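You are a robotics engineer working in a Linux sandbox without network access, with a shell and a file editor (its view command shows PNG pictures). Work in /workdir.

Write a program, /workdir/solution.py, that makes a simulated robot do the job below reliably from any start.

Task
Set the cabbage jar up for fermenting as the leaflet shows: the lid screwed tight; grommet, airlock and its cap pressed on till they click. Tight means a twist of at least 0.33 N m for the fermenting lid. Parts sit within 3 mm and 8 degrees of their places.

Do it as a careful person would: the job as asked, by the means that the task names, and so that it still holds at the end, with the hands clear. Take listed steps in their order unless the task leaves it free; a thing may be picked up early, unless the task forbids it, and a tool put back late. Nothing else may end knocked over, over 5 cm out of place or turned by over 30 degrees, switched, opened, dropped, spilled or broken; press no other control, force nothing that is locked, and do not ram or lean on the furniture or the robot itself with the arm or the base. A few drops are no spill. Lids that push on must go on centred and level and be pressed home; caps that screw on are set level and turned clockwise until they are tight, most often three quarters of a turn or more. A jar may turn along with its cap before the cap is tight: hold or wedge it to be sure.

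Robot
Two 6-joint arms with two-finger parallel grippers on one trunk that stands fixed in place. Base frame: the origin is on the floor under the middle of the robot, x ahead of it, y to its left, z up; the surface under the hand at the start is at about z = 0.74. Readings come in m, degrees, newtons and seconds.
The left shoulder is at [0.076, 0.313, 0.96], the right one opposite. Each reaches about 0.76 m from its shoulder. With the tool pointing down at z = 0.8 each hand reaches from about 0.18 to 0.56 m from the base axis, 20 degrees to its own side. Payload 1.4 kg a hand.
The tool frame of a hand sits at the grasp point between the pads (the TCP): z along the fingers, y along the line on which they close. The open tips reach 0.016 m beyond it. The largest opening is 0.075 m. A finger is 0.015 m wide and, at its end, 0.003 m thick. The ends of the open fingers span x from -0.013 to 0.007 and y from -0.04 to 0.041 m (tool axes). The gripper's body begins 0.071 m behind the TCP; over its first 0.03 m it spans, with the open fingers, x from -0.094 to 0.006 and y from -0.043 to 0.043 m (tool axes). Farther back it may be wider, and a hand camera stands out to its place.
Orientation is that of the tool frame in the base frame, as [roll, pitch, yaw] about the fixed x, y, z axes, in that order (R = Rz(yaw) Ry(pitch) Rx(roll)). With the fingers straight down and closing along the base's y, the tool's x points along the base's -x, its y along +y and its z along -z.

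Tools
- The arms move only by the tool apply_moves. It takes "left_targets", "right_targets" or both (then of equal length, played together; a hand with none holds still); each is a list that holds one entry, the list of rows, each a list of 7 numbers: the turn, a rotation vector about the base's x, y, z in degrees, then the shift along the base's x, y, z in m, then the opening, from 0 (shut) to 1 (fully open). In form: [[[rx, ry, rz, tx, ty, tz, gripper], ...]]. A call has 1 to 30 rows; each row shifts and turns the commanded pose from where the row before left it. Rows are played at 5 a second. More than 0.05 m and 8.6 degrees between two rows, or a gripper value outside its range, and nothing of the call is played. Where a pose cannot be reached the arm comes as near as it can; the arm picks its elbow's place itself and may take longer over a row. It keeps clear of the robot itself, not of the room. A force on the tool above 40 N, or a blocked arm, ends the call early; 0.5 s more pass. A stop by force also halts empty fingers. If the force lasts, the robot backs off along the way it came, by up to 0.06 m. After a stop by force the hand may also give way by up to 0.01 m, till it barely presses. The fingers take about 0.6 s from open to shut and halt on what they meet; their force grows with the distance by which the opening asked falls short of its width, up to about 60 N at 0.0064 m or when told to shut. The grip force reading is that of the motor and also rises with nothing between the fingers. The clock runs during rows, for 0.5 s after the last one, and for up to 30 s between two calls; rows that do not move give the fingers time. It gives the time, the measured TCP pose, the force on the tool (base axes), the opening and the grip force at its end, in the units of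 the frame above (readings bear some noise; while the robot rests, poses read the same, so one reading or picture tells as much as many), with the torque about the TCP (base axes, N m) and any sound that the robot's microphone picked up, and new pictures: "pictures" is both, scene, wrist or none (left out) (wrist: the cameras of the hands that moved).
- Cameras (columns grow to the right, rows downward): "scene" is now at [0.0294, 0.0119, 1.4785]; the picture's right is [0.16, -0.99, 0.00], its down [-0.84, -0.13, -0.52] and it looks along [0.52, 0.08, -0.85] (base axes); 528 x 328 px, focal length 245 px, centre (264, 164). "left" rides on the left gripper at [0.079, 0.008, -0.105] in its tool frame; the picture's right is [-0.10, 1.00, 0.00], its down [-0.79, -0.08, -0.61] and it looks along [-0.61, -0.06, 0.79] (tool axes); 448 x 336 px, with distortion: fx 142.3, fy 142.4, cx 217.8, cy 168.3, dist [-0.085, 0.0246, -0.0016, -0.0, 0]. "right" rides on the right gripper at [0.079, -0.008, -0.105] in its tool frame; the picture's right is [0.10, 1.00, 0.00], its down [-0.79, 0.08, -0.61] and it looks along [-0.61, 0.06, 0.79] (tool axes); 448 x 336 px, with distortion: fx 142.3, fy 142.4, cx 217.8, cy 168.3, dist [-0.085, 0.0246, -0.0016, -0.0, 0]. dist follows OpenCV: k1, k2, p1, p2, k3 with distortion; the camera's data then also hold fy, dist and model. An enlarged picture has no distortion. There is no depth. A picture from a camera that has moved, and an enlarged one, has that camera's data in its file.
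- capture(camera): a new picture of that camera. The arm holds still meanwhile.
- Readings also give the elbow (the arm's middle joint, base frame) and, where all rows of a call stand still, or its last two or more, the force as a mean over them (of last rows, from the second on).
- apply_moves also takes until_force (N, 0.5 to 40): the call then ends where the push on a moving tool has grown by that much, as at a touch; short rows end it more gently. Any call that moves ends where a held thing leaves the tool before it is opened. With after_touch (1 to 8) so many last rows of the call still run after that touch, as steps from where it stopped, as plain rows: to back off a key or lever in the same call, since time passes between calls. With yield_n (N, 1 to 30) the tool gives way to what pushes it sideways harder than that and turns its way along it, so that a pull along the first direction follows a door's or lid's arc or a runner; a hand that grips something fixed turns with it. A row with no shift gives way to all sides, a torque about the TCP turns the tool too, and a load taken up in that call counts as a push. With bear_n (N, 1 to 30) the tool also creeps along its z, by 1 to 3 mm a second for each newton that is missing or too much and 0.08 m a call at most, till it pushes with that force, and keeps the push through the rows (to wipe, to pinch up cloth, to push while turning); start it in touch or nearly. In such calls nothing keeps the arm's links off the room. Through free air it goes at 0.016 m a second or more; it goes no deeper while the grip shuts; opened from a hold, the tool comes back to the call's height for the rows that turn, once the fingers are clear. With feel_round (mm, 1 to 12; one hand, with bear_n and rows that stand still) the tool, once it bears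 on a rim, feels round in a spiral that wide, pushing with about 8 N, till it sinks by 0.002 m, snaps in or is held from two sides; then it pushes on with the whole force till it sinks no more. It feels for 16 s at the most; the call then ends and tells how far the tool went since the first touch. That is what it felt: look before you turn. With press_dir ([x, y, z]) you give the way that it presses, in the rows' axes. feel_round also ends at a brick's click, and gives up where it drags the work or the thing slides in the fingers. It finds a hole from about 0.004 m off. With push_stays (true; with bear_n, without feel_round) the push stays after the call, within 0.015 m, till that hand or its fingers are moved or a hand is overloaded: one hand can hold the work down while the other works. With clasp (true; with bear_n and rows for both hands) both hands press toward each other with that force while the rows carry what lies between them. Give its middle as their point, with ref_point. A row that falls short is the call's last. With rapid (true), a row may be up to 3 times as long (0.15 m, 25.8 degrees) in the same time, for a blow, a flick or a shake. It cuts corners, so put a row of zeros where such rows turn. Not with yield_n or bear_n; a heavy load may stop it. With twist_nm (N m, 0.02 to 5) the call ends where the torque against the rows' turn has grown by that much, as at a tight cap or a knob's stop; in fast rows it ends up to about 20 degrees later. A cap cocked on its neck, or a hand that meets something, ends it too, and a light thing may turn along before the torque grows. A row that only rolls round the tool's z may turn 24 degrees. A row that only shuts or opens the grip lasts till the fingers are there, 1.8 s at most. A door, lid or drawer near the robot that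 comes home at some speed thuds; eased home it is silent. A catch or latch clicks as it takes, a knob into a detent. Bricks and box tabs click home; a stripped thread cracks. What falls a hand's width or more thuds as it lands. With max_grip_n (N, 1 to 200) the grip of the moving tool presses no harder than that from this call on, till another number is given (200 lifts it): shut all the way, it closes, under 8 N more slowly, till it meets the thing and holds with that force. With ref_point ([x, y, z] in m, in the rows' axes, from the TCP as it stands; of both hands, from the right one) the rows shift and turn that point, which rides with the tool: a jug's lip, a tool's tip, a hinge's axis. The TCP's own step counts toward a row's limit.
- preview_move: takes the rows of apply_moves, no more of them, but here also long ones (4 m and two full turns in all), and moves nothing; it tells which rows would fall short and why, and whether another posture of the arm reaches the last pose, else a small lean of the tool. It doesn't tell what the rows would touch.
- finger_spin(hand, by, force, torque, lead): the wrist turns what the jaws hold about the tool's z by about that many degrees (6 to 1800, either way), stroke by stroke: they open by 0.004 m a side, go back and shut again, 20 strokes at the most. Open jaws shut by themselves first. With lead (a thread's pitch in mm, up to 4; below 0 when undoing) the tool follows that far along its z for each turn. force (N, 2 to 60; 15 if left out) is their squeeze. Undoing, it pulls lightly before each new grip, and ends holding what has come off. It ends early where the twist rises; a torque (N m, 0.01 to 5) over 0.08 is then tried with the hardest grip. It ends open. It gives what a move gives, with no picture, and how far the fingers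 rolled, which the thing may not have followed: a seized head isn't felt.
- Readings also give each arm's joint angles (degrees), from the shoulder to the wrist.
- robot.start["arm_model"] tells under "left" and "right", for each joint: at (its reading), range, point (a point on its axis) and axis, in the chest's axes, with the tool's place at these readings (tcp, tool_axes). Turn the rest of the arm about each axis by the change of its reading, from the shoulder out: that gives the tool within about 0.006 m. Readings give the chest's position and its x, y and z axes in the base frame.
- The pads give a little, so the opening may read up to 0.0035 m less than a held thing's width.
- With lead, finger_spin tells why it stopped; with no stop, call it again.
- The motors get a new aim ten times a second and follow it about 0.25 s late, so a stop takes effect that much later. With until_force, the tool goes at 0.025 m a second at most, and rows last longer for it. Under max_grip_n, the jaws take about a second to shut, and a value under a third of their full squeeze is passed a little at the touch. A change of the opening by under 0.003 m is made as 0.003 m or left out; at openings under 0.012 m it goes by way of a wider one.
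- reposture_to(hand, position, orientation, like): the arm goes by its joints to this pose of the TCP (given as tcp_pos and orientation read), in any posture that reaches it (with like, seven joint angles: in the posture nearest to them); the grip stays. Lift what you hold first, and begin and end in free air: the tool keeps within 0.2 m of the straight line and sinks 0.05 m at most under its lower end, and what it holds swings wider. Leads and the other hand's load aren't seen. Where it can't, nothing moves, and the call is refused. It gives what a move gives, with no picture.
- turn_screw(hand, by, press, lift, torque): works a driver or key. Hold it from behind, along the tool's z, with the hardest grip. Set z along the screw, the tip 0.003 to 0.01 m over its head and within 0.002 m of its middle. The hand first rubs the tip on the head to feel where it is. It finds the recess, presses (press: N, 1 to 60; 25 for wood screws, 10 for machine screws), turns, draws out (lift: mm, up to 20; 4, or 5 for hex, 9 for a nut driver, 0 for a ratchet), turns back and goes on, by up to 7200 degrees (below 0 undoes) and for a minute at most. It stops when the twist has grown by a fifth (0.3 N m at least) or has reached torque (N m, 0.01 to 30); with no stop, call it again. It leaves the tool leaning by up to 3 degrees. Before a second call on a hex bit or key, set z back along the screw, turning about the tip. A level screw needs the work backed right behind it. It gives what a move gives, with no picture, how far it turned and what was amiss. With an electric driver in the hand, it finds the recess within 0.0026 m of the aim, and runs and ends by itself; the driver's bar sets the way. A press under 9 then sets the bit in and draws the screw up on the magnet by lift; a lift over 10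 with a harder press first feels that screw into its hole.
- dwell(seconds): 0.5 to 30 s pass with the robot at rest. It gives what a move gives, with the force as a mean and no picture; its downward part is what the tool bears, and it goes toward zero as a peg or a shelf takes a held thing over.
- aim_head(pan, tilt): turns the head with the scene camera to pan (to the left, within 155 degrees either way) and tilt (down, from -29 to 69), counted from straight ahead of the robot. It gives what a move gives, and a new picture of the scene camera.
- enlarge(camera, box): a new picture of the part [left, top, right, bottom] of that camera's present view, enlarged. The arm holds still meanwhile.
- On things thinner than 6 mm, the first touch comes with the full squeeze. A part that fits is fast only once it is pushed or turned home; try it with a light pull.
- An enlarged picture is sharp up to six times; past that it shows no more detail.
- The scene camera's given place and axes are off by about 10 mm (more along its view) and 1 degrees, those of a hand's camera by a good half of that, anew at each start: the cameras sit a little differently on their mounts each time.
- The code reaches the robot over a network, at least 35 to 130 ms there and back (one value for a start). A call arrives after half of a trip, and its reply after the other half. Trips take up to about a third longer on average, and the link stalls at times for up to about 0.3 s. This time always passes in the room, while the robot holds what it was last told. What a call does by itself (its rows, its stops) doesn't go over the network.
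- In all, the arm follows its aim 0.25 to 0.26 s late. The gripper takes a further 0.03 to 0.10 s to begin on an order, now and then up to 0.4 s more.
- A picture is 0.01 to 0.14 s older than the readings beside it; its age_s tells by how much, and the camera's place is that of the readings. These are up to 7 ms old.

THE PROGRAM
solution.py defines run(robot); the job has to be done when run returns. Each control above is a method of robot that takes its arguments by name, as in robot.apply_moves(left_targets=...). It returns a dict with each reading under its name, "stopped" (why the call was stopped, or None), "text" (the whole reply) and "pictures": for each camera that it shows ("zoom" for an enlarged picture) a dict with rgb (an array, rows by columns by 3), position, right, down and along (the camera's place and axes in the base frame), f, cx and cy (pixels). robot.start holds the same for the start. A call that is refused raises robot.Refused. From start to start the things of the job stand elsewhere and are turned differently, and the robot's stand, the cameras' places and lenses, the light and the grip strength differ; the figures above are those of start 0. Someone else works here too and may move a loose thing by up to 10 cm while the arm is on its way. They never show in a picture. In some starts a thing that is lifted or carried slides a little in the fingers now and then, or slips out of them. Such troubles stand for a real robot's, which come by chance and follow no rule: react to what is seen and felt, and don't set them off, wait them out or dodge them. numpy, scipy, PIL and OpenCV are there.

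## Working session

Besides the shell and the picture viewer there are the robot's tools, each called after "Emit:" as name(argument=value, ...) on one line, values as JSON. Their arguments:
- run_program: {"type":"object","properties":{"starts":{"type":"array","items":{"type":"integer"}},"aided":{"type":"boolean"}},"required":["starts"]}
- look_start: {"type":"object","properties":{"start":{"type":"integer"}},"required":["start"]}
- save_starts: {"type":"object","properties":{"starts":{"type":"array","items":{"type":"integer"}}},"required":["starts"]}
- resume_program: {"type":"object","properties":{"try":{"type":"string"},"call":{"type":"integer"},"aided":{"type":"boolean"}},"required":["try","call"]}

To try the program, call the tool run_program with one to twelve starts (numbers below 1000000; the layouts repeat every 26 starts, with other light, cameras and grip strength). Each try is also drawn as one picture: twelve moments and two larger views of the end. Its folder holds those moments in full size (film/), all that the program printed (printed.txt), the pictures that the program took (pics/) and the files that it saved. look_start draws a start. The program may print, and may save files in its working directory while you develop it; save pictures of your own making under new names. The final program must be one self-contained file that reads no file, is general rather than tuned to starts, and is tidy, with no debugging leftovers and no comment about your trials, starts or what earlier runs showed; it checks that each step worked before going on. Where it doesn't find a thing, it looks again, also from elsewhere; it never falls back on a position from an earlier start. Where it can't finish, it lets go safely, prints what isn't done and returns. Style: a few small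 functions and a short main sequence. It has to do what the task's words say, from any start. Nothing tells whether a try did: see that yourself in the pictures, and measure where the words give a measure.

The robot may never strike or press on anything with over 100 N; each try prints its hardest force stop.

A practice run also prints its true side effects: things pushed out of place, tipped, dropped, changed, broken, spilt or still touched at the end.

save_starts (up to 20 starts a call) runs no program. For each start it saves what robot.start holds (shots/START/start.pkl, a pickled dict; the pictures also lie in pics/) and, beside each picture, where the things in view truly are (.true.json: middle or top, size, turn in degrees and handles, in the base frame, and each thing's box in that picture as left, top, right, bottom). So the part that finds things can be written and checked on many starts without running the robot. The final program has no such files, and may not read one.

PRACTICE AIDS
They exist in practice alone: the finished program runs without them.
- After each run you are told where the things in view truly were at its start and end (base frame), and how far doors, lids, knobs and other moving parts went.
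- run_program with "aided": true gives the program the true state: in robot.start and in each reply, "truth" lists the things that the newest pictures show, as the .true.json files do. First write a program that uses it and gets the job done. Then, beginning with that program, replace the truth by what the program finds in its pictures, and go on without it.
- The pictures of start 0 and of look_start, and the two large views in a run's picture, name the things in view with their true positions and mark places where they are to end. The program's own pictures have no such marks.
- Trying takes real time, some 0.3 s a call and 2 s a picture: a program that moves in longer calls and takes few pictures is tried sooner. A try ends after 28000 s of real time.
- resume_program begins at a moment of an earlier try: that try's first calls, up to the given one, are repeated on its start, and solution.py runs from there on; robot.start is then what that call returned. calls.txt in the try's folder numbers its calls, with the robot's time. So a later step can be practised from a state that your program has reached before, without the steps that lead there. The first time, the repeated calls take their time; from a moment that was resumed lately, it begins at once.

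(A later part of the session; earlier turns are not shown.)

```bash
cd /workdir && cat vis.py arm.py
```

```text
from geo import *
from parts import *

# ---------------------------------------------------------------- pictures

def camera_pose(picture):
    axes = np.array([picture["right"], picture["down"], picture["along"]]).T
    return pose(picture["position"], Rotation.from_matrix(axes).as_rotvec())


def chroma(rgb):
    """Red and blue against green, and brightness, all as logarithms."""
    level = np.log(cv2.GaussianBlur(rgb.astype(np.float32), (0, 0), 1) + 8)
    return np.dstack([level[..., 0] - level[..., 1], level[..., 2] - level[..., 1], level.mean(2)])


def sample(image, pixels):
    pixels = pixels.astype(np.float32)
    return cv2.remap(image, pixels[..., 0], pixels[..., 1], cv2.INTER_LINEAR, borderMode=cv2.BORDER_REPLICATE)


class View:
    """A picture, with its camera's pose and the table's colour as that camera sees it."""

    def __init__(self, picture, camera, wood):
        self.rgb, self.camera, self.f = picture["rgb"], camera, picture["f"]
        self.centre = np.array([picture["cx"], picture["cy"]]) - 0.5
        self.size = np.array(self.rgb.shape[1::-1])
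        self.hidden = np.zeros(self.rgb.shape[:2], np.float32)
        level = cv2.GaussianBlur(np.log(self.rgb.astype(np.float32) + 25), (0, 0), 0.8)
        self.slopes = np.gradient(level, axis=(1, 0))
        self.colours = chroma(self.rgb) - np.float32([*wood, 0])
        table = norm(self.colours[..., :2], axis=2) < 0.08
        self.colours[..., 2] -= np.median(self.colours[table, 2] if table.mean() > 0.05 else self.colours[..., 2])

    def pixels(self, points):
        local = (points - self.camera[:3, 3]) @ self.camera[:3, :3]
        return self.centre + self.f * local[..., :2] / np.maximum(local[..., 2:], 0.01)

    def ray(self, pixel):
        return unit(self.camera[:3, :3] @ np.r_[(pixel - self.centre) / self.f, 1])

    def point(self, pixel, height):
        ray = self.ray(pixel)
        return self.camera[:3, 3] + ray * (height - self.camera[2, 3]) / ray[2]

    def scale(self, point):
        return self.f / ((point - self.camera[:3, 3]) @ self.camera[:3, 2])

    def shows(self, pixels, margin=4):
        return ((pixels > margin) & (pixels < self.size - margin)).all(-1)

    @lru_cache(32)
    def likeness(self, colour):
        pale, deep, tolerance, least, most = colour
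        tint, light, span = self.colours[..., :2] - np.float32(pale), self.colours[..., 2], np.float32(deep) - np.float32(pale)
        off = (norm(tint - (tint @ span / (span @ span)).clip(0, 1)[..., None] * span, axis=2) / tolerance) ** 2
        return 1 / (1 + (off + ((light - light.clip(least, most)) / 0.15) ** 2) ** 3)

    def silhouette(self, shape, T):
        mask = np.zeros(self.hidden.shape, np.uint8)
        a = np.round(self.pixels(moved(T, shape.mesh))).astype(np.int32)
        b = np.roll(a, -1, 0)
        for patch in np.stack([a[:, :-1], a[:, 1:], b[:, 1:], b[:, :-1]], 2).reshape(-1, 4, 2):
            cv2.fillConvexPoly(mask, patch, 1)
        return mask

    def hide(self, mask):
        self.hidden = np.maximum(self.hidden, cv2.dilate(mask, np.ones((9, 9))))


class OutOfSight(Exception):
    pass


class Edges:
    """The edges of a shape at a pose, and those that a view shows across them within reach pixels."""

    def __init__(self, view, thing, T, reach):
        shape, eye = thing.shape, moved(inv(T), view.camera[None, :3, 3])[0]
        points, tangents, weight = shape.edges(eye, 4 * norm(eye - shape.middle) / view.f)
        points = moved(T, points)
        pixels = view.pixels(points)
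        along = unit(view.pixels(points + 1e-4 * tangents @ T[:3, :3].T) - pixels)
        self.keep = keep = view.shows(pixels) & (sample(view.hidden, pixels[None])[0] == 0)
        if keep.sum() < 12:
            raise OutOfSight
        self.points, self.pixels, along, self.weight = points[keep], pixels[keep], along[keep], weight[keep]
        across = along[:, ::-1] * [1, -1]
        local = (self.points - view.camera[:3, 3]) @ view.camera[:3, :3]
        shift = np.c_[across, -(across * local[:, :2]).sum(1) / local[:, 2]] * view.f / local[:, 2:] @ view.camera[:3, :3].T
        self.motion = np.c_[shift, np.cross(self.points - T[:3, 3], shift)]
        self.steps = np.arange(-reach, reach + 0.1, 0.5)
        line = self.pixels[:, None] + self.steps[:, None] * across[:, None]
        dx, dy = (sum(sample(slope, line + k * along[:, None]) for k in (-1.5, 0, 1.5)) / 3 for slope in view.slopes)
        crossing, running = (((dx * d[:, None, :1] + dy * d[:, None, 1:]) ** 2).sum(2) for d in (across, along))
        before, after = np.roll(crossing, 1, 1), np.roll(crossing, -1, 1)
        power = np.maximum(crossing - 2 * running, 0) * (crossing > np.maximum(before, after))
        power[:, [0, -1]] = 0
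        own = 1 if thing is JAR else np.maximum(*(sample(view.likeness(thing.colour), line + k * across[:, None]) for k in (-3, 3)))
        self.strength = power / (power + thing.contrast ** 2) * (0.35 + 0.65 * own) * (sample(view.hidden, line) == 0)
        self.offset = self.steps + 0.25 * np.clip((before - after) / np.minimum(before - 2 * crossing + after, -1e-9), -1, 1)

    def support(self, changes, blur):
        """How well the picture bears the edges out after each of these small changes of pose."""
        near = np.exp(-0.5 * ((self.steps[:, None] - self.steps) / blur) ** 2)
        table = np.sqrt(np.minimum(self.strength ** 2 @ near ** 2, 1))
        at = np.clip(2 * (changes @ self.motion.T - self.steps[0]) + 0.5, 0, len(self.steps) - 1).astype(int)
        return table[np.arange(len(table)), at]

    def pull(self, change, blur):
        """Information matrix and gradient with which the picture's edges pull on the pose."""
        miss = self.offset - (self.motion @ change)[:, None]
        share = self.strength * np.exp(-0.5 * (miss / blur) ** 2)
        share *= (self.weight / (share.sum(1) + 0.1) / (4 * blur ** 2))[:, None]
        return self.motion.T @ (self.motion * share.sum(1)[:, None]), self.motion.T @ (share * miss).sum(1)


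@dataclass
class Fit:
    pose: np.ndarray
    quality: float = 0        # share of the outline that the picture bears out
    evidence: float = 0       # for telling one pose from another
    rest: np.ndarray = None     # further change of pose that the picture alone asks for
    noise: np.ndarray = None     # covariance of the pose that the picture alone gives


def fit(view, thing, expected, doubt):
    """Fits a thing's edges to a view, near the expected pose; doubt is that pose's covariance."""
    T, firmness = expected, inv(doubt)
    middle = moved(T, thing.shape.middle[None])[0]
    A = lever(middle - T[:3, 3])[:3]
    far = np.clip(2.5 * np.trace(A @ doubt @ A.T) ** 0.5 * view.scale(middle), 24, 80) // 1
    for reach, blur, scatter in ((far, far / 9, 1), (24, 3.5, 15 / far), (16, 2.5, 8 / far), (8, 1.5, 2 / far), (4, 1, 0)):
        try:
            edges = Edges(view, thing, T, reach)
        except OutOfSight:
            return Fit(expected)
        sofar = twist(expected, T)
        changes = RANDOM.multivariate_normal(np.zeros(6), doubt, 1500, method="cholesky") * np.linspace(0, 1.5 * scatter, 1500)[:, None] ** 0.5 * scatter ** 0.5
        cost = ((changes + sofar) @ firmness * (changes + sofar)).sum(1)
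        change = changes[np.argmax(edges.support(changes, blur) @ edges.weight - 1.5 * cost)]
        for _ in range(5):
            information, gradient = edges.pull(change, blur)
            change = change + solve(information + firmness, gradient - firmness @ (sofar + change))
        T = nudged(T, change)
    support = edges.support(change[None], 1.3)[0]
    noise = inv(information + inv(spread(0.1, 0.1, 3)))
    centre = edges.points.mean(0)
    sight = centre - view.camera[:3, 3]
    floor = spread(0.3 * MM, 0.3 * MM, 0.7 * DEG) * (max(1, norm(sight) / 0.25) * (3 if thing is JAR else 1)) ** 2
    floor[:3, :3] += np.outer(sight, sight) * 0.005 ** 2
    A = lever(T[:3, 3] - centre)
    return Fit(T, np.average(support, weights=edges.weight ** 3), (support - 0.4) @ edges.weight,
               noise @ edges.pull(change, 1)[1], noise + A @ floor @ A.T)


def rest_turns(thing):
    """The ways in which a thing may come to rest."""
    if thing is JAR:
        return pose()[None]
    tilts = {0: 1, 16: 6, **({62: 12, 78: 16, 90: 24, 102: 16} if thing.lies else {})}
    return np.concatenate([leaning(tilt * DEG, np.arange(n) * 2 * np.pi / n) for tilt, n in tilts.items()])


def search(view, thing, allowed):
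    """Looks for a thing in any attitude on the table, where allowed(point) holds; gives the best fit, if any, in a list."""
    shape = thing.core or thing.shape
    likeness = view.likeness(thing.colour) * (1 - view.hidden)
    width = view.scale(view.point(view.size / 2, BOARD + shape.middle[2])) * shape.radius
    blobs = cv2.GaussianBlur(likeness, (0, 0), 0.6 * width) - 0.7 * cv2.GaussianBlur(likeness, (0, 0), 1.5 * width)
    peaks = np.argwhere((blobs == cv2.dilate(blobs, np.ones((int(width), int(width))))) & (blobs > 0.04))[:, ::-1]
    peaks = [p for p in sorted(peaks, key=lambda p: -blobs[p[1], p[0]]) if allowed(view.point(p, BOARD + shape.middle[2]))]
    guesses = [guess for peak in peaks[:3] for guess in overlaps(view, thing, likeness, peak, int(width))]
    guesses.sort(key=lambda guess: -guess[0] - 0.1 * (tilt_of(guess[1]) < DEG))
    starts = [T for overlap, T in guesses[:16] if overlap > max(0.3, guesses[0][0] - 0.2)]
    fits = []
    for _ in range(2):
        for T in starts:
            A, ray = lever(-T[:3, :3] @ thing.shape.middle), np.r_[unit(T[:3, 3] - view.camera[:3, 3]), 0, 0, 0]
            doubt = spread(2 * MM + shape.radius / 12, 3 * MM, 7 * DEG) + np.outer(ray, ray) * (9 * MM) ** 2
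            fits.append(fit(view, thing, T, A @ doubt @ A.T))
        fits.sort(key=lambda found: -found.evidence)
        starts = [found.pose for found in fits[:4]] + [found.pose @ pose(2 * shape.middle, (np.pi, 0, 0)) for found in fits[:2] if tilt_of(found.pose) > 70 * DEG]
    return fits[:1]


def overlaps(view, thing, likeness, peak, reach):
    """For each way of resting near a pixel, the best overlap of silhouette and colour, and its pose."""
    floor, core = TABLE if thing is JAR else (TABLE + BOARD) / 2, thing.core or thing.shape
    padded, seen = (np.pad(image, reach) for image in (likeness, 1 - view.hidden))
    for turn in rest_turns(thing):
        height = moved(thing.shape.resting(turn, np.zeros(3), floor), core.middle[None])[0, 2]
        mask = view.silhouette(core, thing.shape.resting(turn, view.point(peak, height), floor))
        rim = cv2.dilate(mask, np.ones((reach // 3 * 2 + 1,) * 2))
        x, y, w, h = cv2.boundingRect(rim)
        inside, around, area = (cv2.matchTemplate(image[y:y + h + 2 * reach, x:x + w + 2 * reach],
                                                  part[y:y + h, x:x + w].astype(np.float32), cv2.TM_CCORR)
                                for image, part in ((padded, mask), (padded, rim - mask), (seen, mask)))
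        _, overlap, _, shift = cv2.minMaxLoc(inside / (np.maximum(area, 0.7 * mask.sum()) + 1.5 * around))
        yield overlap, thing.shape.resting(turn, view.point(peak + shift - reach, height), floor)

from geo import *
from vis import *

# ---------------------------------------------------------------- the arms

TIP = 16 * MM
FULL_GAP = 75 * MM
DOWN = pose(turn=(0, np.pi, 0))
FINGER = np.array([(0, -5, 5, 2.5), (4, -9, 6, 3), (8, -13, 6.5, 3.3), (14, -19, 7, 4.5), (20, -25, 7, 6.5), (27, -31, 7, 9.5),
                   (35, -39, 7, 13), (43, -47, 7, 17), (52, -65, 7, 21), (60, -90, 7, 24), (75, -94, 7, 25)]) * MM


def block(xs, ys, zs):
    return np.stack(np.meshgrid(xs, ys, zs), -1).reshape(-1, 3)


HOUSING = MM * np.vstack([block(np.linspace(-94, 6, 5), (-45, 0, 45), (-60, -100)), block((-78, -44, -10), (-34, 0, 34), (-140, -185, -240)),
                          *(block(x, (-32, 0, 32), z) for x, z in ((59, -120), (79, -105), (99, -90), (114, -110), (74, -140)))])


def finger_points(gap, side):
    """Points on a finger, in the tool frame; a row of FINGER is height over the tip, back, front and thickness."""
    return np.vstack([block(np.linspace(back, front, 2 + int((front - back) / 0.012)), side * (gap / 2 + np.array([0, thick])), TIP - height)
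                      for height, back, front, thick in FINGER])


def hand_points(gap):
    return np.vstack([finger_points(gap, -1), finger_points(gap, 1), HOUSING])


class Arm:
    """One arm. Poses are true ones: error holds what is known of its joint offsets, sag and tool mounting."""
    JOINTS = [0, 1, 3, 4, 5, 6]
    PLAY = np.array([0.45, 1.55, 1.05, 1.1, 1.2, 0.85]) * DEG
    STIFFNESS = np.array([80, 90, 90, 20, 10, 10])
    DOUBT = np.r_[np.array([1, 1.5, 1.5, 3, 2.5, 3, 0, 2, 2, 2, 0, 0]) * DEG, [1.5 * MM] * 3, [0.7 * DEG] * 3]

    def __init__(self, robot, side):
        start, self.robot, self.side = robot.start, robot, side
        model = start["arm_model"][side]
        chest = pose(start["chest position"], Rotation.from_matrix(np.transpose(start["chest axes"])).as_rotvec())
        self.zero, self.limits = (np.radians(model[key])[self.JOINTS] for key in ("at", "range"))
        self.axes = unit(np.array(model["axis"])[self.JOINTS] @ chest[:3, :3].T)
        self.pivots = moved(chest, np.array(model["point"])[self.JOINTS])
        self.screws = np.zeros((6, 4, 4))
        self.screws[:, :3, :3] = np.cross(np.eye(3), self.axes[:, None])
        self.screws[:, :3, 3] = np.cross(self.pivots, self.axes)
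        self.end = chest @ pose(model["tcp"], Rotation.from_matrix(np.transpose(model["tool_axes"])).as_rotvec())
        self.error, self.bias, self.opening, self.clicked = np.zeros(18), np.zeros(6), FULL_GAP, False
        self.read(start)
        self.command = self.q.copy()
        self.lens = start["pictures"][side]
        self.mount = inv(self.reading) @ camera_pose(self.lens)
        self.wood, self.last_look = (0, 0), self.q
        self.held = self.in_hand = None

    def chain(self, q):
        """Tool poses and Jacobians for joint angles, by the maker's model."""
        T, axes, pivots = np.broadcast_to(np.eye(4), q.shape[:-1] + (4, 4)), [], []
        for i, screw in enumerate(self.screws):
            axes.append(T[..., :3, :3] @ self.axes[i])
            pivots.append(T[..., :3, :3] @ self.pivots[i] + T[..., :3, 3])
            angle = (q[..., i] - self.zero[i])[..., None, None]
            T = T @ (np.eye(4) + np.sin(angle) * screw + (1 - np.cos(angle)) * (screw @ screw))
        T, axes, pivots = T @ self.end, np.stack(axes, -1), np.stack(pivots, -1)
        return T, np.concatenate([np.cross(axes, T[..., :3, 3:] - pivots, axis=-2), axes], -2)

    def slack(self, q):
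        return self.error[:6] + self.error[6:12] * self.chain(q)[1][..., 2, :]

    def tool(self, q=None):
        q = self.q if q is None else q
        return self.chain(q + self.slack(q))[0] @ pose(self.error[12:15], self.error[15:])

    def camera(self):
        return self.tool() @ self.mount

    def sensitivity(self, point):
        """How a point that rides with the tool shifts and turns with each entry of error."""
        T, J = self.tool(), self.chain(self.q + self.slack(self.q))[1]
        return lever(point - T[:3, 3]) @ np.c_[J, J * J[2], np.kron(np.eye(2), T[:3, :3])]

    def joints(self, T, near=None):
        """Joint readings for true tool poses, and their margin to the limits (negative: out of reach)."""
        T = T @ inv(pose(self.error[12:15], self.error[15:]))
        q = np.array(np.broadcast_to(np.array([0, 40, 95, 30, 90, 0]) * DEG if near is None else near, T.shape[:-2] + (6,)))
        if near is None:
            away = T[..., :3, 3] - self.pivots[0]
            q[..., 0] = np.arctan2(away[..., 1], away[..., 0])
            q[..., 5] = twist(self.chain(q)[0], T)[..., 5] * -1
        weights = np.array([1, 1, 1, 0.2, 0.2, 0.2])
        for _ in range(18):
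            now, J = self.chain(q)
            miss, J = twist(now, T) * weights, J * weights[:, None]
            step = solve(J.swapaxes(-1, -2) @ J + 3e-5 * np.eye(6), J.swapaxes(-1, -2) @ miss[..., None])[..., 0]
            q += step / np.maximum(1, abs(step).max(-1, keepdims=True) / 0.4)
            q[..., 2] = np.maximum(q[..., 2], 10 * DEG)
        q[..., 5] = (q[..., 5] + np.pi) % (2 * np.pi) - np.pi
        q -= self.slack(q - self.slack(q))
        margin = np.minimum(q - self.limits[:, 0] - [0, 0, 22 * DEG, 0, 0, 0], self.limits[:, 1] - q).min(-1) - 4 * DEG
        return q, np.where(norm(miss, axis=-1) < 0.3 * MM, margin, -1)

    def read(self, reply):
        """Takes the readings over; the finely read tool pose sharpens the joint angles."""
        self.reply, self.gap = reply, reply[self.side + "_width"]
        self.clicked |= "click" in reply["text"]
        turn = Rotation.from_euler("xyz", reply[self.side + "_orientation"], degrees=True)
        self.reading = pose(reply[self.side + "_tcp_pos"], turn.as_rotvec())
        q = np.radians(reply[self.side + "_joint angles"])[self.JOINTS]
        T, J = self.chain(q)
        weights = np.array([10, 10, 10, 1, 1, 1])
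        self.q = q + np.linalg.lstsq(np.vstack([J * weights[:, None], np.eye(6)]), np.r_[twist(T, self.reading) * weights, np.zeros(6)])[0]

    def send(self, commands, step=0.035, rest=0, **options):
        """Plays joint commands as rows; tells whether they all ran."""
        way = [self.command]
        for command in commands:
            change = twist(*self.chain(np.array([way[-1], command]))[0])
            count = 1 + int(max(norm(change[:3]) / step, norm(change[3:]) / (7 * DEG), abs(command - way[-1]).max() / (7 * DEG)))
            way += list(np.linspace(way[-1], command, count + 1)[1:])
        poses = self.chain(np.array(way + way[-1:] * rest))[0]
        changes = twist(poses[:-1], poses[1:])
        rows = np.c_[changes[:, 3:] / DEG, changes[:, :3], np.full(len(changes), min(1, self.opening / FULL_GAP))].tolist()
        self.command = way[-1]
        for first in range(0, len(rows), 30):
            self.read(self.robot.apply_moves(**{self.side + "_targets": [rows[first:first + 30]]}, pictures="none", **options))
            if self.reply["stopped"]:
                self.stop = self.reply["stopped"]
                self.reset()
                return False
        return True

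    def reset(self):
        """Commands the arm to where it stands, which ends any push."""
        self.command, self.bias = self.q.copy(), np.zeros(6)
        try:
            self.read(self.robot.reposture_to(hand=self.side, position=self.reply[self.side + "_tcp_pos"], orientation=self.reply[self.side + "_orientation"],
                                              like=self.reply[self.side + "_joint angles"]))
        except self.robot.Refused:
            pass

    def follow(self, path, push=None, **options):
        """Moves through joint angles, leading each joint by its play; push is a force for the tool to bear on things with."""
        start, last, way, commands = self.q, self.q.copy(), np.zeros(6), []
        force = UP * (self.held.weight if self.held else 0) + (0 if push is None else push)
        for q in path:
            going = abs(q - last) > 0.08 * DEG
            way[going], last[going] = np.sign(q - last)[going], q[going]
            commands.append(q + way * self.PLAY + self.bias + force @ self.chain(q)[1][:3] / self.STIFFNESS)
        if not self.send(commands, **options):
            raise Setback(self.stop)
        if push is None:
            lag = self.command - self.bias - self.q - force @ self.chain(self.q)[1][:3] / self.STIFFNESS
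            went = (abs(self.q - start) > 0.1 * DEG) & (way != 0)
            self.bias = (self.bias + np.where(went, 0.6 * (lag - way * self.PLAY), lag - lag.clip(-self.PLAY, self.PLAY))).clip(-3 * DEG, 3 * DEG)

    def line(self, T, step=0.01, **options):
        """Moves the tool straight to a pose."""
        start = self.tool()
        change = twist(start, T)
        count = 1 + int(max(norm(change[:3]) / step, norm(change[3:]) / (5 * DEG)))
        path, margin = self.joints(np.array([nudged(start, change * (i + 1) / count) for i in range(count)]), self.q)
        if margin.min() < -3 * DEG:
            raise Setback("a pose is out of reach")
        self.follow(path, **options)

    def settle(self, T, tolerance=0.6 * MM, point=np.zeros(3)):
        """Corrects, by as few joints as will do, till a point of the tool is where pose T has it."""
        for _ in range(6):
            carry = lever(T[:3, :3] @ point)
            miss = carry @ twist(self.tool(), T)
            if norm(miss[:3]) < tolerance and norm(miss[3:]) < 1.5 * DEG:
                break
            weights, free = np.array([1, 1, 0.6, 0.04, 0.04, 0.02]), np.ones(6, bool)
            for _ in range(3):
                J = weights[:, None] * (carry @ self.chain(self.q)[1]) * free
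                step = solve(J.T @ J + np.diag([0.1, 0.05, 0.05, 0.01, 0.01, 0.01]) ** 2, J.T @ (weights * miss))
                free &= abs(step) > 0.09 * DEG
            self.follow([self.q + step * free])

    def bear(self, force, rows=5, **options):
        """Bears down with a force for a while."""
        if self.send([], rest=rows, bear_n=force, press_dir=[0, 0, -1], **options):
            self.reset()

    def fingers(self, gap, squeeze=200):
        self.opening = gap
        self.send([], rest=6, max_grip_n=squeeze)


class Head:
    """The scene camera; error holds what is known of its true place."""
    DOUBT = np.r_[[12 * MM] * 3, [1.2 * DEG] * 3]
    side = "scene"

    def __init__(self):
        self.error, self.wood, self.lens = np.zeros(6), (0, 0), None

    def camera(self):
        return nudged(camera_pose(self.lens), self.error)

    def sensitivity(self, point):
        return lever(point - self.camera()[:3, 3])
```

```bash
cd /workdir && cat bench.py plan.py
```

```text
from geo import *
from parts import *
from vis import *
from arm import *

# ---------------------------------------------------------------- what is known of the work place

WHITE = ((-0.21, 0.26), (-0.23, 0.28), 0.17, 0.1, 2)
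BOARD_SIZES = np.array([(0.21, 0.15), (0.21, 0.17)])
LEAFLET_SIZE, LEAFLET_LEAN = (0.04, 0.43), 34 * DEG
HOLDERS = [((-61, 36), Shape((0, 0), (15, 0), (15, 10), (0, 10))), ((20, 36), Shape((0, 0), (5, 0), (5, 12), (0, 12))),
           ((58, -36), Shape((0, 0), (11, 0), (11, 19), (0, 19)))]
WIDE = spread(0.05, 0.05, 30 * DEG)
STANDING = spread(0.05, 0.3 * MM, 0.1 * DEG)
CLEAR_FIT = 0.5
WORK_SPOT = np.array([0.26, -0.01, TABLE])


def box_distance(points, middle, half):
    out = abs(points - middle) - half
    return norm(np.maximum(out, 0), axis=-1) + np.minimum(out.max(-1), 0)


class Bench:
    """Both arms, the head and all things, tied together by one Kalman filter."""

    def __init__(self, robot):
        self.robot, self.arms, self.head = robot, [Arm(robot, "left"), Arm(robot, "right")], Head()
        self.eyes = [*self.arms, self.head]
        doubts = [eye.DOUBT for eye in self.eyes] + [np.ones(6)] * len(THINGS)
        ends = np.cumsum([len(doubt) for doubt in doubts])
        self.slot = {owner: slice(end - len(doubt), end) for owner, doubt, end in zip(self.eyes + THINGS, doubts, ends)}
        self.doubt = np.diag(np.concatenate(doubts) ** 2)
        self.map_fittings()

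    def believe(self, thing, T, doubt):
        slot = self.slot[thing]
        self.doubt[slot], self.doubt[:, slot] = 0, 0
        self.doubt[slot, slot], thing.pose = doubt, T

    def loosen(self, thing, doubt):
        self.doubt[self.slot[thing], self.slot[thing]] += doubt

    def relation(self, eye, thing):
        """How a thing's pose, as an eye sees it, changes with the filter's state; what is home moves with the jar."""
        H, owner = np.zeros((6, len(self.doubt))), JAR if thing.home else thing
        H[:, self.slot[owner]], H[:, self.slot[eye]] = lever(thing.pose[:3, 3] - owner.pose[:3, 3]), -eye.sensitivity(thing.pose[:3, 3])
        return H

    def update(self, H, miss, noise):
        gain = solve(H @ self.doubt @ H.T + noise, H @ self.doubt).T
        keep = np.eye(len(gain)) - gain @ H
        self.doubt = keep @ self.doubt @ keep.T + gain @ noise @ gain.T
        for eye in self.eyes:
            eye.error = eye.error + gain[self.slot[eye]] @ miss
        for thing in THINGS:
            if thing.home and thing is not JAR:
                thing.pose = seat_pose(thing, thing.seat)
            elif thing.pose is not None:
                thing.pose = nudged(thing.pose, gain[self.slot[thing]] @ miss)

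    def absorb(self, eye, view, thing, found):
        """Takes a fit in; a thing that is not where it was thought to be has been moved."""
        for afresh in (thing.pose is None, True):
            if afresh and (thing is JAR or thing.home):
                self.believe(JAR, pose(np.r_[found.pose[:2, 3], TABLE]), STANDING)
                self.update(np.zeros((1, len(self.doubt))), np.zeros(1), np.eye(1))
            elif afresh:
                self.believe(thing, found.pose, WIDE)
            H, miss = self.relation(eye, thing), twist(thing.pose, spun_like(found.pose, thing.pose)) + found.rest
            if afresh or miss @ solve(H @ self.doubt @ H.T + found.noise, miss) < 40:
                break
        self.update(H, miss, found.noise)
        if not (thing.home or thing in (JAR, RING)):
            points = moved(thing.pose, thing.shape.points)
            gap = (points[:, 2] - self.floor(points)).min()
            if abs(gap) < 10 * MM:
                self.update(np.eye(len(self.doubt))[self.slot[thing]][2:3], np.array([-gap]), np.eye(1) * (2 * MM) ** 2)
        view.camera = eye.camera()

    def look(self, eye, point, size):
        """An enlarged view, size high, of a point."""
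        lens, (x, y, z) = eye.lens, moved(inv(eye.camera()), point[None])[0]
        frame = np.array(lens["rgb"].shape[1::-1])
        half = frame * np.clip(size * lens["f"] / z / frame[1], 1 / 6, 1) / 2
        middle = np.clip([lens["cx"] + lens["f"] * x / z, lens["cy"] + lens["f"] * y / z], half, frame - half)
        box = np.round(np.r_[middle - half, middle + half]).astype(int).tolist()
        view = View(self.robot.enlarge(camera=eye.side, box=box)["pictures"]["zoom"], eye.camera(), eye.wood)
        if eye is not self.head:
            for side in (-1, 1):
                outline = cv2.convexHull(view.pixels(moved(eye.tool(), finger_points(eye.gap, side))).astype(np.int32))
                view.hide(cv2.fillConvexPoly(np.zeros(view.hidden.shape, np.uint8), outline, 1))
            joints = np.arange(6) + self.slot[eye].start
            self.doubt[joints, joints] += (0.12 * DEG) ** 2 * min(1, abs(eye.q - eye.last_look).max())
            eye.last_look = eye.q
        return view

    def track(self, eye, view, thing):
        """Follows a thing that is about where it is thought to be; gives the fit if the view bears it out."""
        H = self.relation(eye, thing)
        found = fit(view, thing, thing.pose, H @ self.doubt @ H.T + spread(1 * MM, 1 * MM, 1 * DEG))
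        if found.quality > clear_fit(thing):
            self.absorb(eye, view, thing, found)
            return found

    def find(self, eye, view, thing):
        """Looks for a loose thing where it is thought to be and all over a view; gives the best fit, if any."""
        H = self.relation(eye, thing)
        fits = [fit(view, thing, thing.pose, H @ self.doubt @ H.T + spread(1 * MM, 1 * MM, 1 * DEG)), *search(view, thing, self.on_table)]
        found = max(fits, key=lambda found: found.evidence * (1.1 if found is fits[0] else 1))
        if found.quality > CLEAR_FIT:
            self.absorb(eye, view, thing, found)
            return found

    def on_table(self, point):
        before_leaflet = point[0] < self.leaflet[0] + 0.02 or abs(point[1] - self.leaflet[1]) > LEAFLET_SIZE[1] / 2 + 0.02
        return before_leaflet and 0.17 < point[0] < 0.75 and -0.36 < point[1] < 0.52

    def map_fittings(self):
        """Aims the head and finds the table's colour, the two boards and the foot of the leaflet."""
        head = self.head
        head.lens = self.robot.aim_head(pan=5, tilt=58)["pictures"]["scene"]
        grid = np.stack(np.meshgrid(np.arange(0.2, 0.8, 0.002), np.arange(-0.35, 0.55, 0.002), [BOARD], indexing="ij"), -1)[:, :, 0]
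        pixels = View(head.lens, head.camera(), (0, 0)).pixels(grid)
        head.wood = np.median(sample(chroma(head.lens["rgb"]), pixels[:75, 100:-100]), (0, 1))[:2]
        white = sample(View(head.lens, head.camera(), head.wood).likeness(WHITE), pixels)

        def sheet(size, zone):
            cells = np.round(np.array(size)[::-1] / 0.002).astype(int) | 1
            inside, around = (cv2.boxFilter(white, -1, tuple(cells + extra), normalize=False) for extra in (0, 10))
            return grid[zone][(2 * inside - around)[zone].argmax()][:2]

        x, y = grid[..., 0], grid[..., 1]
        self.boards = [sheet(size, (x < 0.56) & (abs(y - side) < 0.15)) for size, side in zip(BOARD_SIZES, (-0.1, 0.25))]
        back = self.boards[0][0] + BOARD_SIZES[0, 0] / 2
        self.leaflet = sheet(LEAFLET_SIZE, (x > back + 0.02) & (x < back + 0.08)) - (LEAFLET_SIZE[0] / 2, 0)

    def floor(self, points):
        on_board = [(abs(points[:, :2] - middle) < size / 2 - 4 * MM).all(1) for middle, size in zip(self.boards, BOARD_SIZES)]
        return np.where(np.any(on_board, 0), BOARD, TABLE)

    def distances(self, points, supposed):
        """Distance of points from each obstacle in turn; supposed gives things another pose, or none."""
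        yield np.min([points[..., 2] - TABLE] + [box_distance(points, np.r_[middle, TABLE], np.r_[size / 2, BOARD - TABLE])
                                                 for middle, size in zip(self.boards, BOARD_SIZES)], 0)
        yield box_distance(moved(inv(pose(np.r_[self.leaflet, TABLE], (0, LEAFLET_LEAN, 0))), points), (0.05, 0, 0.15), (0.05, LEAFLET_SIZE[1] / 2, 0.15))
        for offset, shape in HOLDERS:
            yield shape.distance(points - np.r_[self.boards[0] + np.array(offset) * MM, BOARD])
        for thing in THINGS:
            if (T := supposed.get(thing, thing.pose)) is not None:
                yield thing.shape.distance(moved(inv(T), points))

    def crowding(self, T, points, comfort, supposed):
        """Cost of having points, carried by poses T, near obstacles; 1 at a touch and steep beyond."""
        leeway = 0.04 * np.maximum(norm(points - UP * TIP, axis=1) - 0.02, 0)
        gaps = np.array([(distance - leeway).min(-1) for distance in self.distances(moved(T, points), supposed)])
        return (np.maximum(1 - gaps / comfort, 0) ** 2 + np.maximum(-gaps, 0) / (0.3 * MM)).sum(0)


def seat_pose(thing, height):
    """Pose of a thing with its foot so many mm over that of its base."""
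    return pose(WORK_SPOT + UP * height * MM) if thing is JAR else thing.base.pose @ pose(UP * height * MM)


def clear_fit(thing):
    """The quality at which a fit counts; what is behind glass shows faintly."""
    return CLEAR_FIT * (0.7 if thing.home and thing in (DISC, WEIGHT, FLOAT) else 1)
from geo import *
from parts import *
from vis import *
from arm import *
from bench import *

# ---------------------------------------------------------------- planning

SPINS = pose(turn=np.outer(np.arange(24) * 15 * DEG, UP))
TILTS = np.array([0, 8, 16, 24, 32, 40, 50, 60, 75, 90, 105, -10, -20, -30, -45, -60, -75, -90, -105, -120]) * DEG
HOVER = 45 * MM
HOPELESS = 25
SWERVES = np.array([(1, 0, 0, 0, 0, 0), (0, 1, 0, -1, 0, 0), (0, 0, 1, -1, 0, 0)])


def grips(thing):
    """Tool poses in a thing's frame, one for each of TILTS; a positive tilt lowers the camera."""
    height, _, beyond, _ = thing.grip
    return pose(np.array([0, thing.aside, height]) * MM) @ pose(turn=np.outer(-TILTS, (0, 1, 0))) @ DOWN @ pose(UP * (beyond * MM - TIP))


def open_gap(thing):
    return min(FULL_GAP, (thing.grip[1] + 14) * MM)


def rate(bench, arm, thing, where, holds, gap, rise):
    """Costs and tool poses, by spin and hold, for having a thing in hand at a pose and rise above it."""
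    T = where @ SPINS[:, None] @ holds
    cost = np.full(T.shape[:2], 1e3)
    good = T[..., 2, 2] < 0.3
    q, margin = arm.joints(T[good])
    margin = np.minimum(margin, arm.joints(raised(T[good], rise), q)[1])
    good[good], q, margin = margin > 0, q[margin > 0], margin[margin > 0]
    if good.any():
        hand = hand_points(gap)
        cost[good] = bench.crowding(T[good], hand, 9 * MM, {thing: where}) + bench.crowding(raised(T[good], 20 * MM), hand, 6 * MM, {thing: where})
        wrist = norm(moved(T[good], np.array([[-0.044, 0, -0.24]]))[:, 0, :2] - arm.pivots[0, :2], axis=1)
        cost[good] += np.exp(-margin / (6 * DEG)) + 0.2 * q[:, 5] ** 2 + (q[:, 4] - np.pi / 2) ** 2 + 0.15 * norm(q - arm.q, axis=1)
        cost[good] += np.maximum(0.16 - wrist, 0) / 0.015
    return cost, T


def spare_poses(bench, arm, thing):
    """Poses in which to set a thing down on free table, so as to take it anew."""
    spots = np.array([(x, np.sign(arm.pivots[0, 1]) * y, TABLE + 0.02) for x in (0.3, 0.27, 0.33) for y in (0.18, 0.24, 0.3)])
    room = np.min(list(bench.distances(spots, {thing: None}))[1:], 0)
    spot = spots[np.minimum(room, 0.11).argmax()]
    turns = [pose()] * (thing is not BODY) + list(leaning(90 * DEG, np.arange(8) * 45 * DEG)) * (thing in (BODY, FLOAT))
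    return [thing.shape.resting(turn, spot, TABLE) for turn in turns]


def route(bench, thing):
    """The arm and grasp to take a thing with, and a spare pose if it cannot go home in that grasp."""
    holds, gap, best = grips(thing), open_gap(thing), (HOPELESS,)
    awkward = thing.fussy * (abs(TILTS) / DEG - thing.tilt) ** 2 / 20 ** 2 + 1.5 * (TILTS < -5 * DEG)
    for arm in bench.arms:
        pick, grasps = rate(bench, arm, thing, thing.pose, holds, gap, HOVER)
        if pick.min() > best[0]:
            continue
        final = rate(bench, arm, thing, seat_pose(thing, thing.release), holds, (thing.grip[1] + 6) * MM,
                     (thing.entry - thing.release + 25) * MM)[0].min(0) + awkward
        onward = [(final, None)]
        if (pick + final).min() > 5 and thing is not JAR:
            for spare in spare_poses(bench, arm, thing):
                there = rate(bench, arm, thing, spare, holds, gap, HOVER)[0].min(0)
                onward.append((there / 2 + (there + final).min() + 2, spare))
        for cost, spare in onward:
            at = np.unravel_index((pick + cost).argmin(), pick.shape)
            if (pick + cost)[at] < best[0]:
                best = (pick + cost)[at], arm, grasps[at], spare
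    if len(best) == 1:
        raise Setback(f"no way to take the {thing.name}")
    return best[1:]


def travel(bench, arm, T):
    """Moves an arm through free air to a pose, round whatever is in the way."""
    goal, margin = arm.joints(T)
    if margin < -3 * DEG:
        raise Setback("a pose is out of reach")
    points = hand_points(arm.gap)
    if arm.held:
        points = np.vstack([points, moved(arm.in_hand, arm.held.shape.points)])
    share = np.linspace(0, 1, 4 + int(norm(goal - arm.q) / (8 * DEG)))[1:, None]
    direct = arm.q + share * (goal - arm.q)
    waves = np.sin(np.pi * share) ** 0.7 * np.c_[share ** 0, np.cos(np.pi * share)]
    bends, best = np.zeros((1, 2, 6)), None
    for scatter in (12, 9, 6, 4, 2, 0):
        paths = direct + waves @ bends
        crowding = bench.crowding(arm.tool(paths), points, 35 * MM, {arm.held: None})
        low, high = arm.limits[:, 0] + np.array([3, 3, 22, 3, 3, 3]) * DEG, arm.limits[:, 1] - 3 * DEG
        cost = crowding.mean(1) + 0.5 * norm(bends, axis=(1, 2)) ** 2 + 100 * abs(paths - paths.clip(low, high))[:, :-1].sum((1, 2))
        best = cost.argmin()
        if crowding[best].max() < crowding[best, [0, -1]].max() + 0.05 or not scatter:
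            break
        bends = bends[best] + RANDOM.normal(size=(30, 2, 3)) @ SWERVES * scatter * DEG * (np.arange(30) > 0)[:, None, None]
    if crowding[best].max() > crowding[best, [0, -1]].max() + 10:
        raise Setback("no free way")
    arm.follow(paths[best])
```

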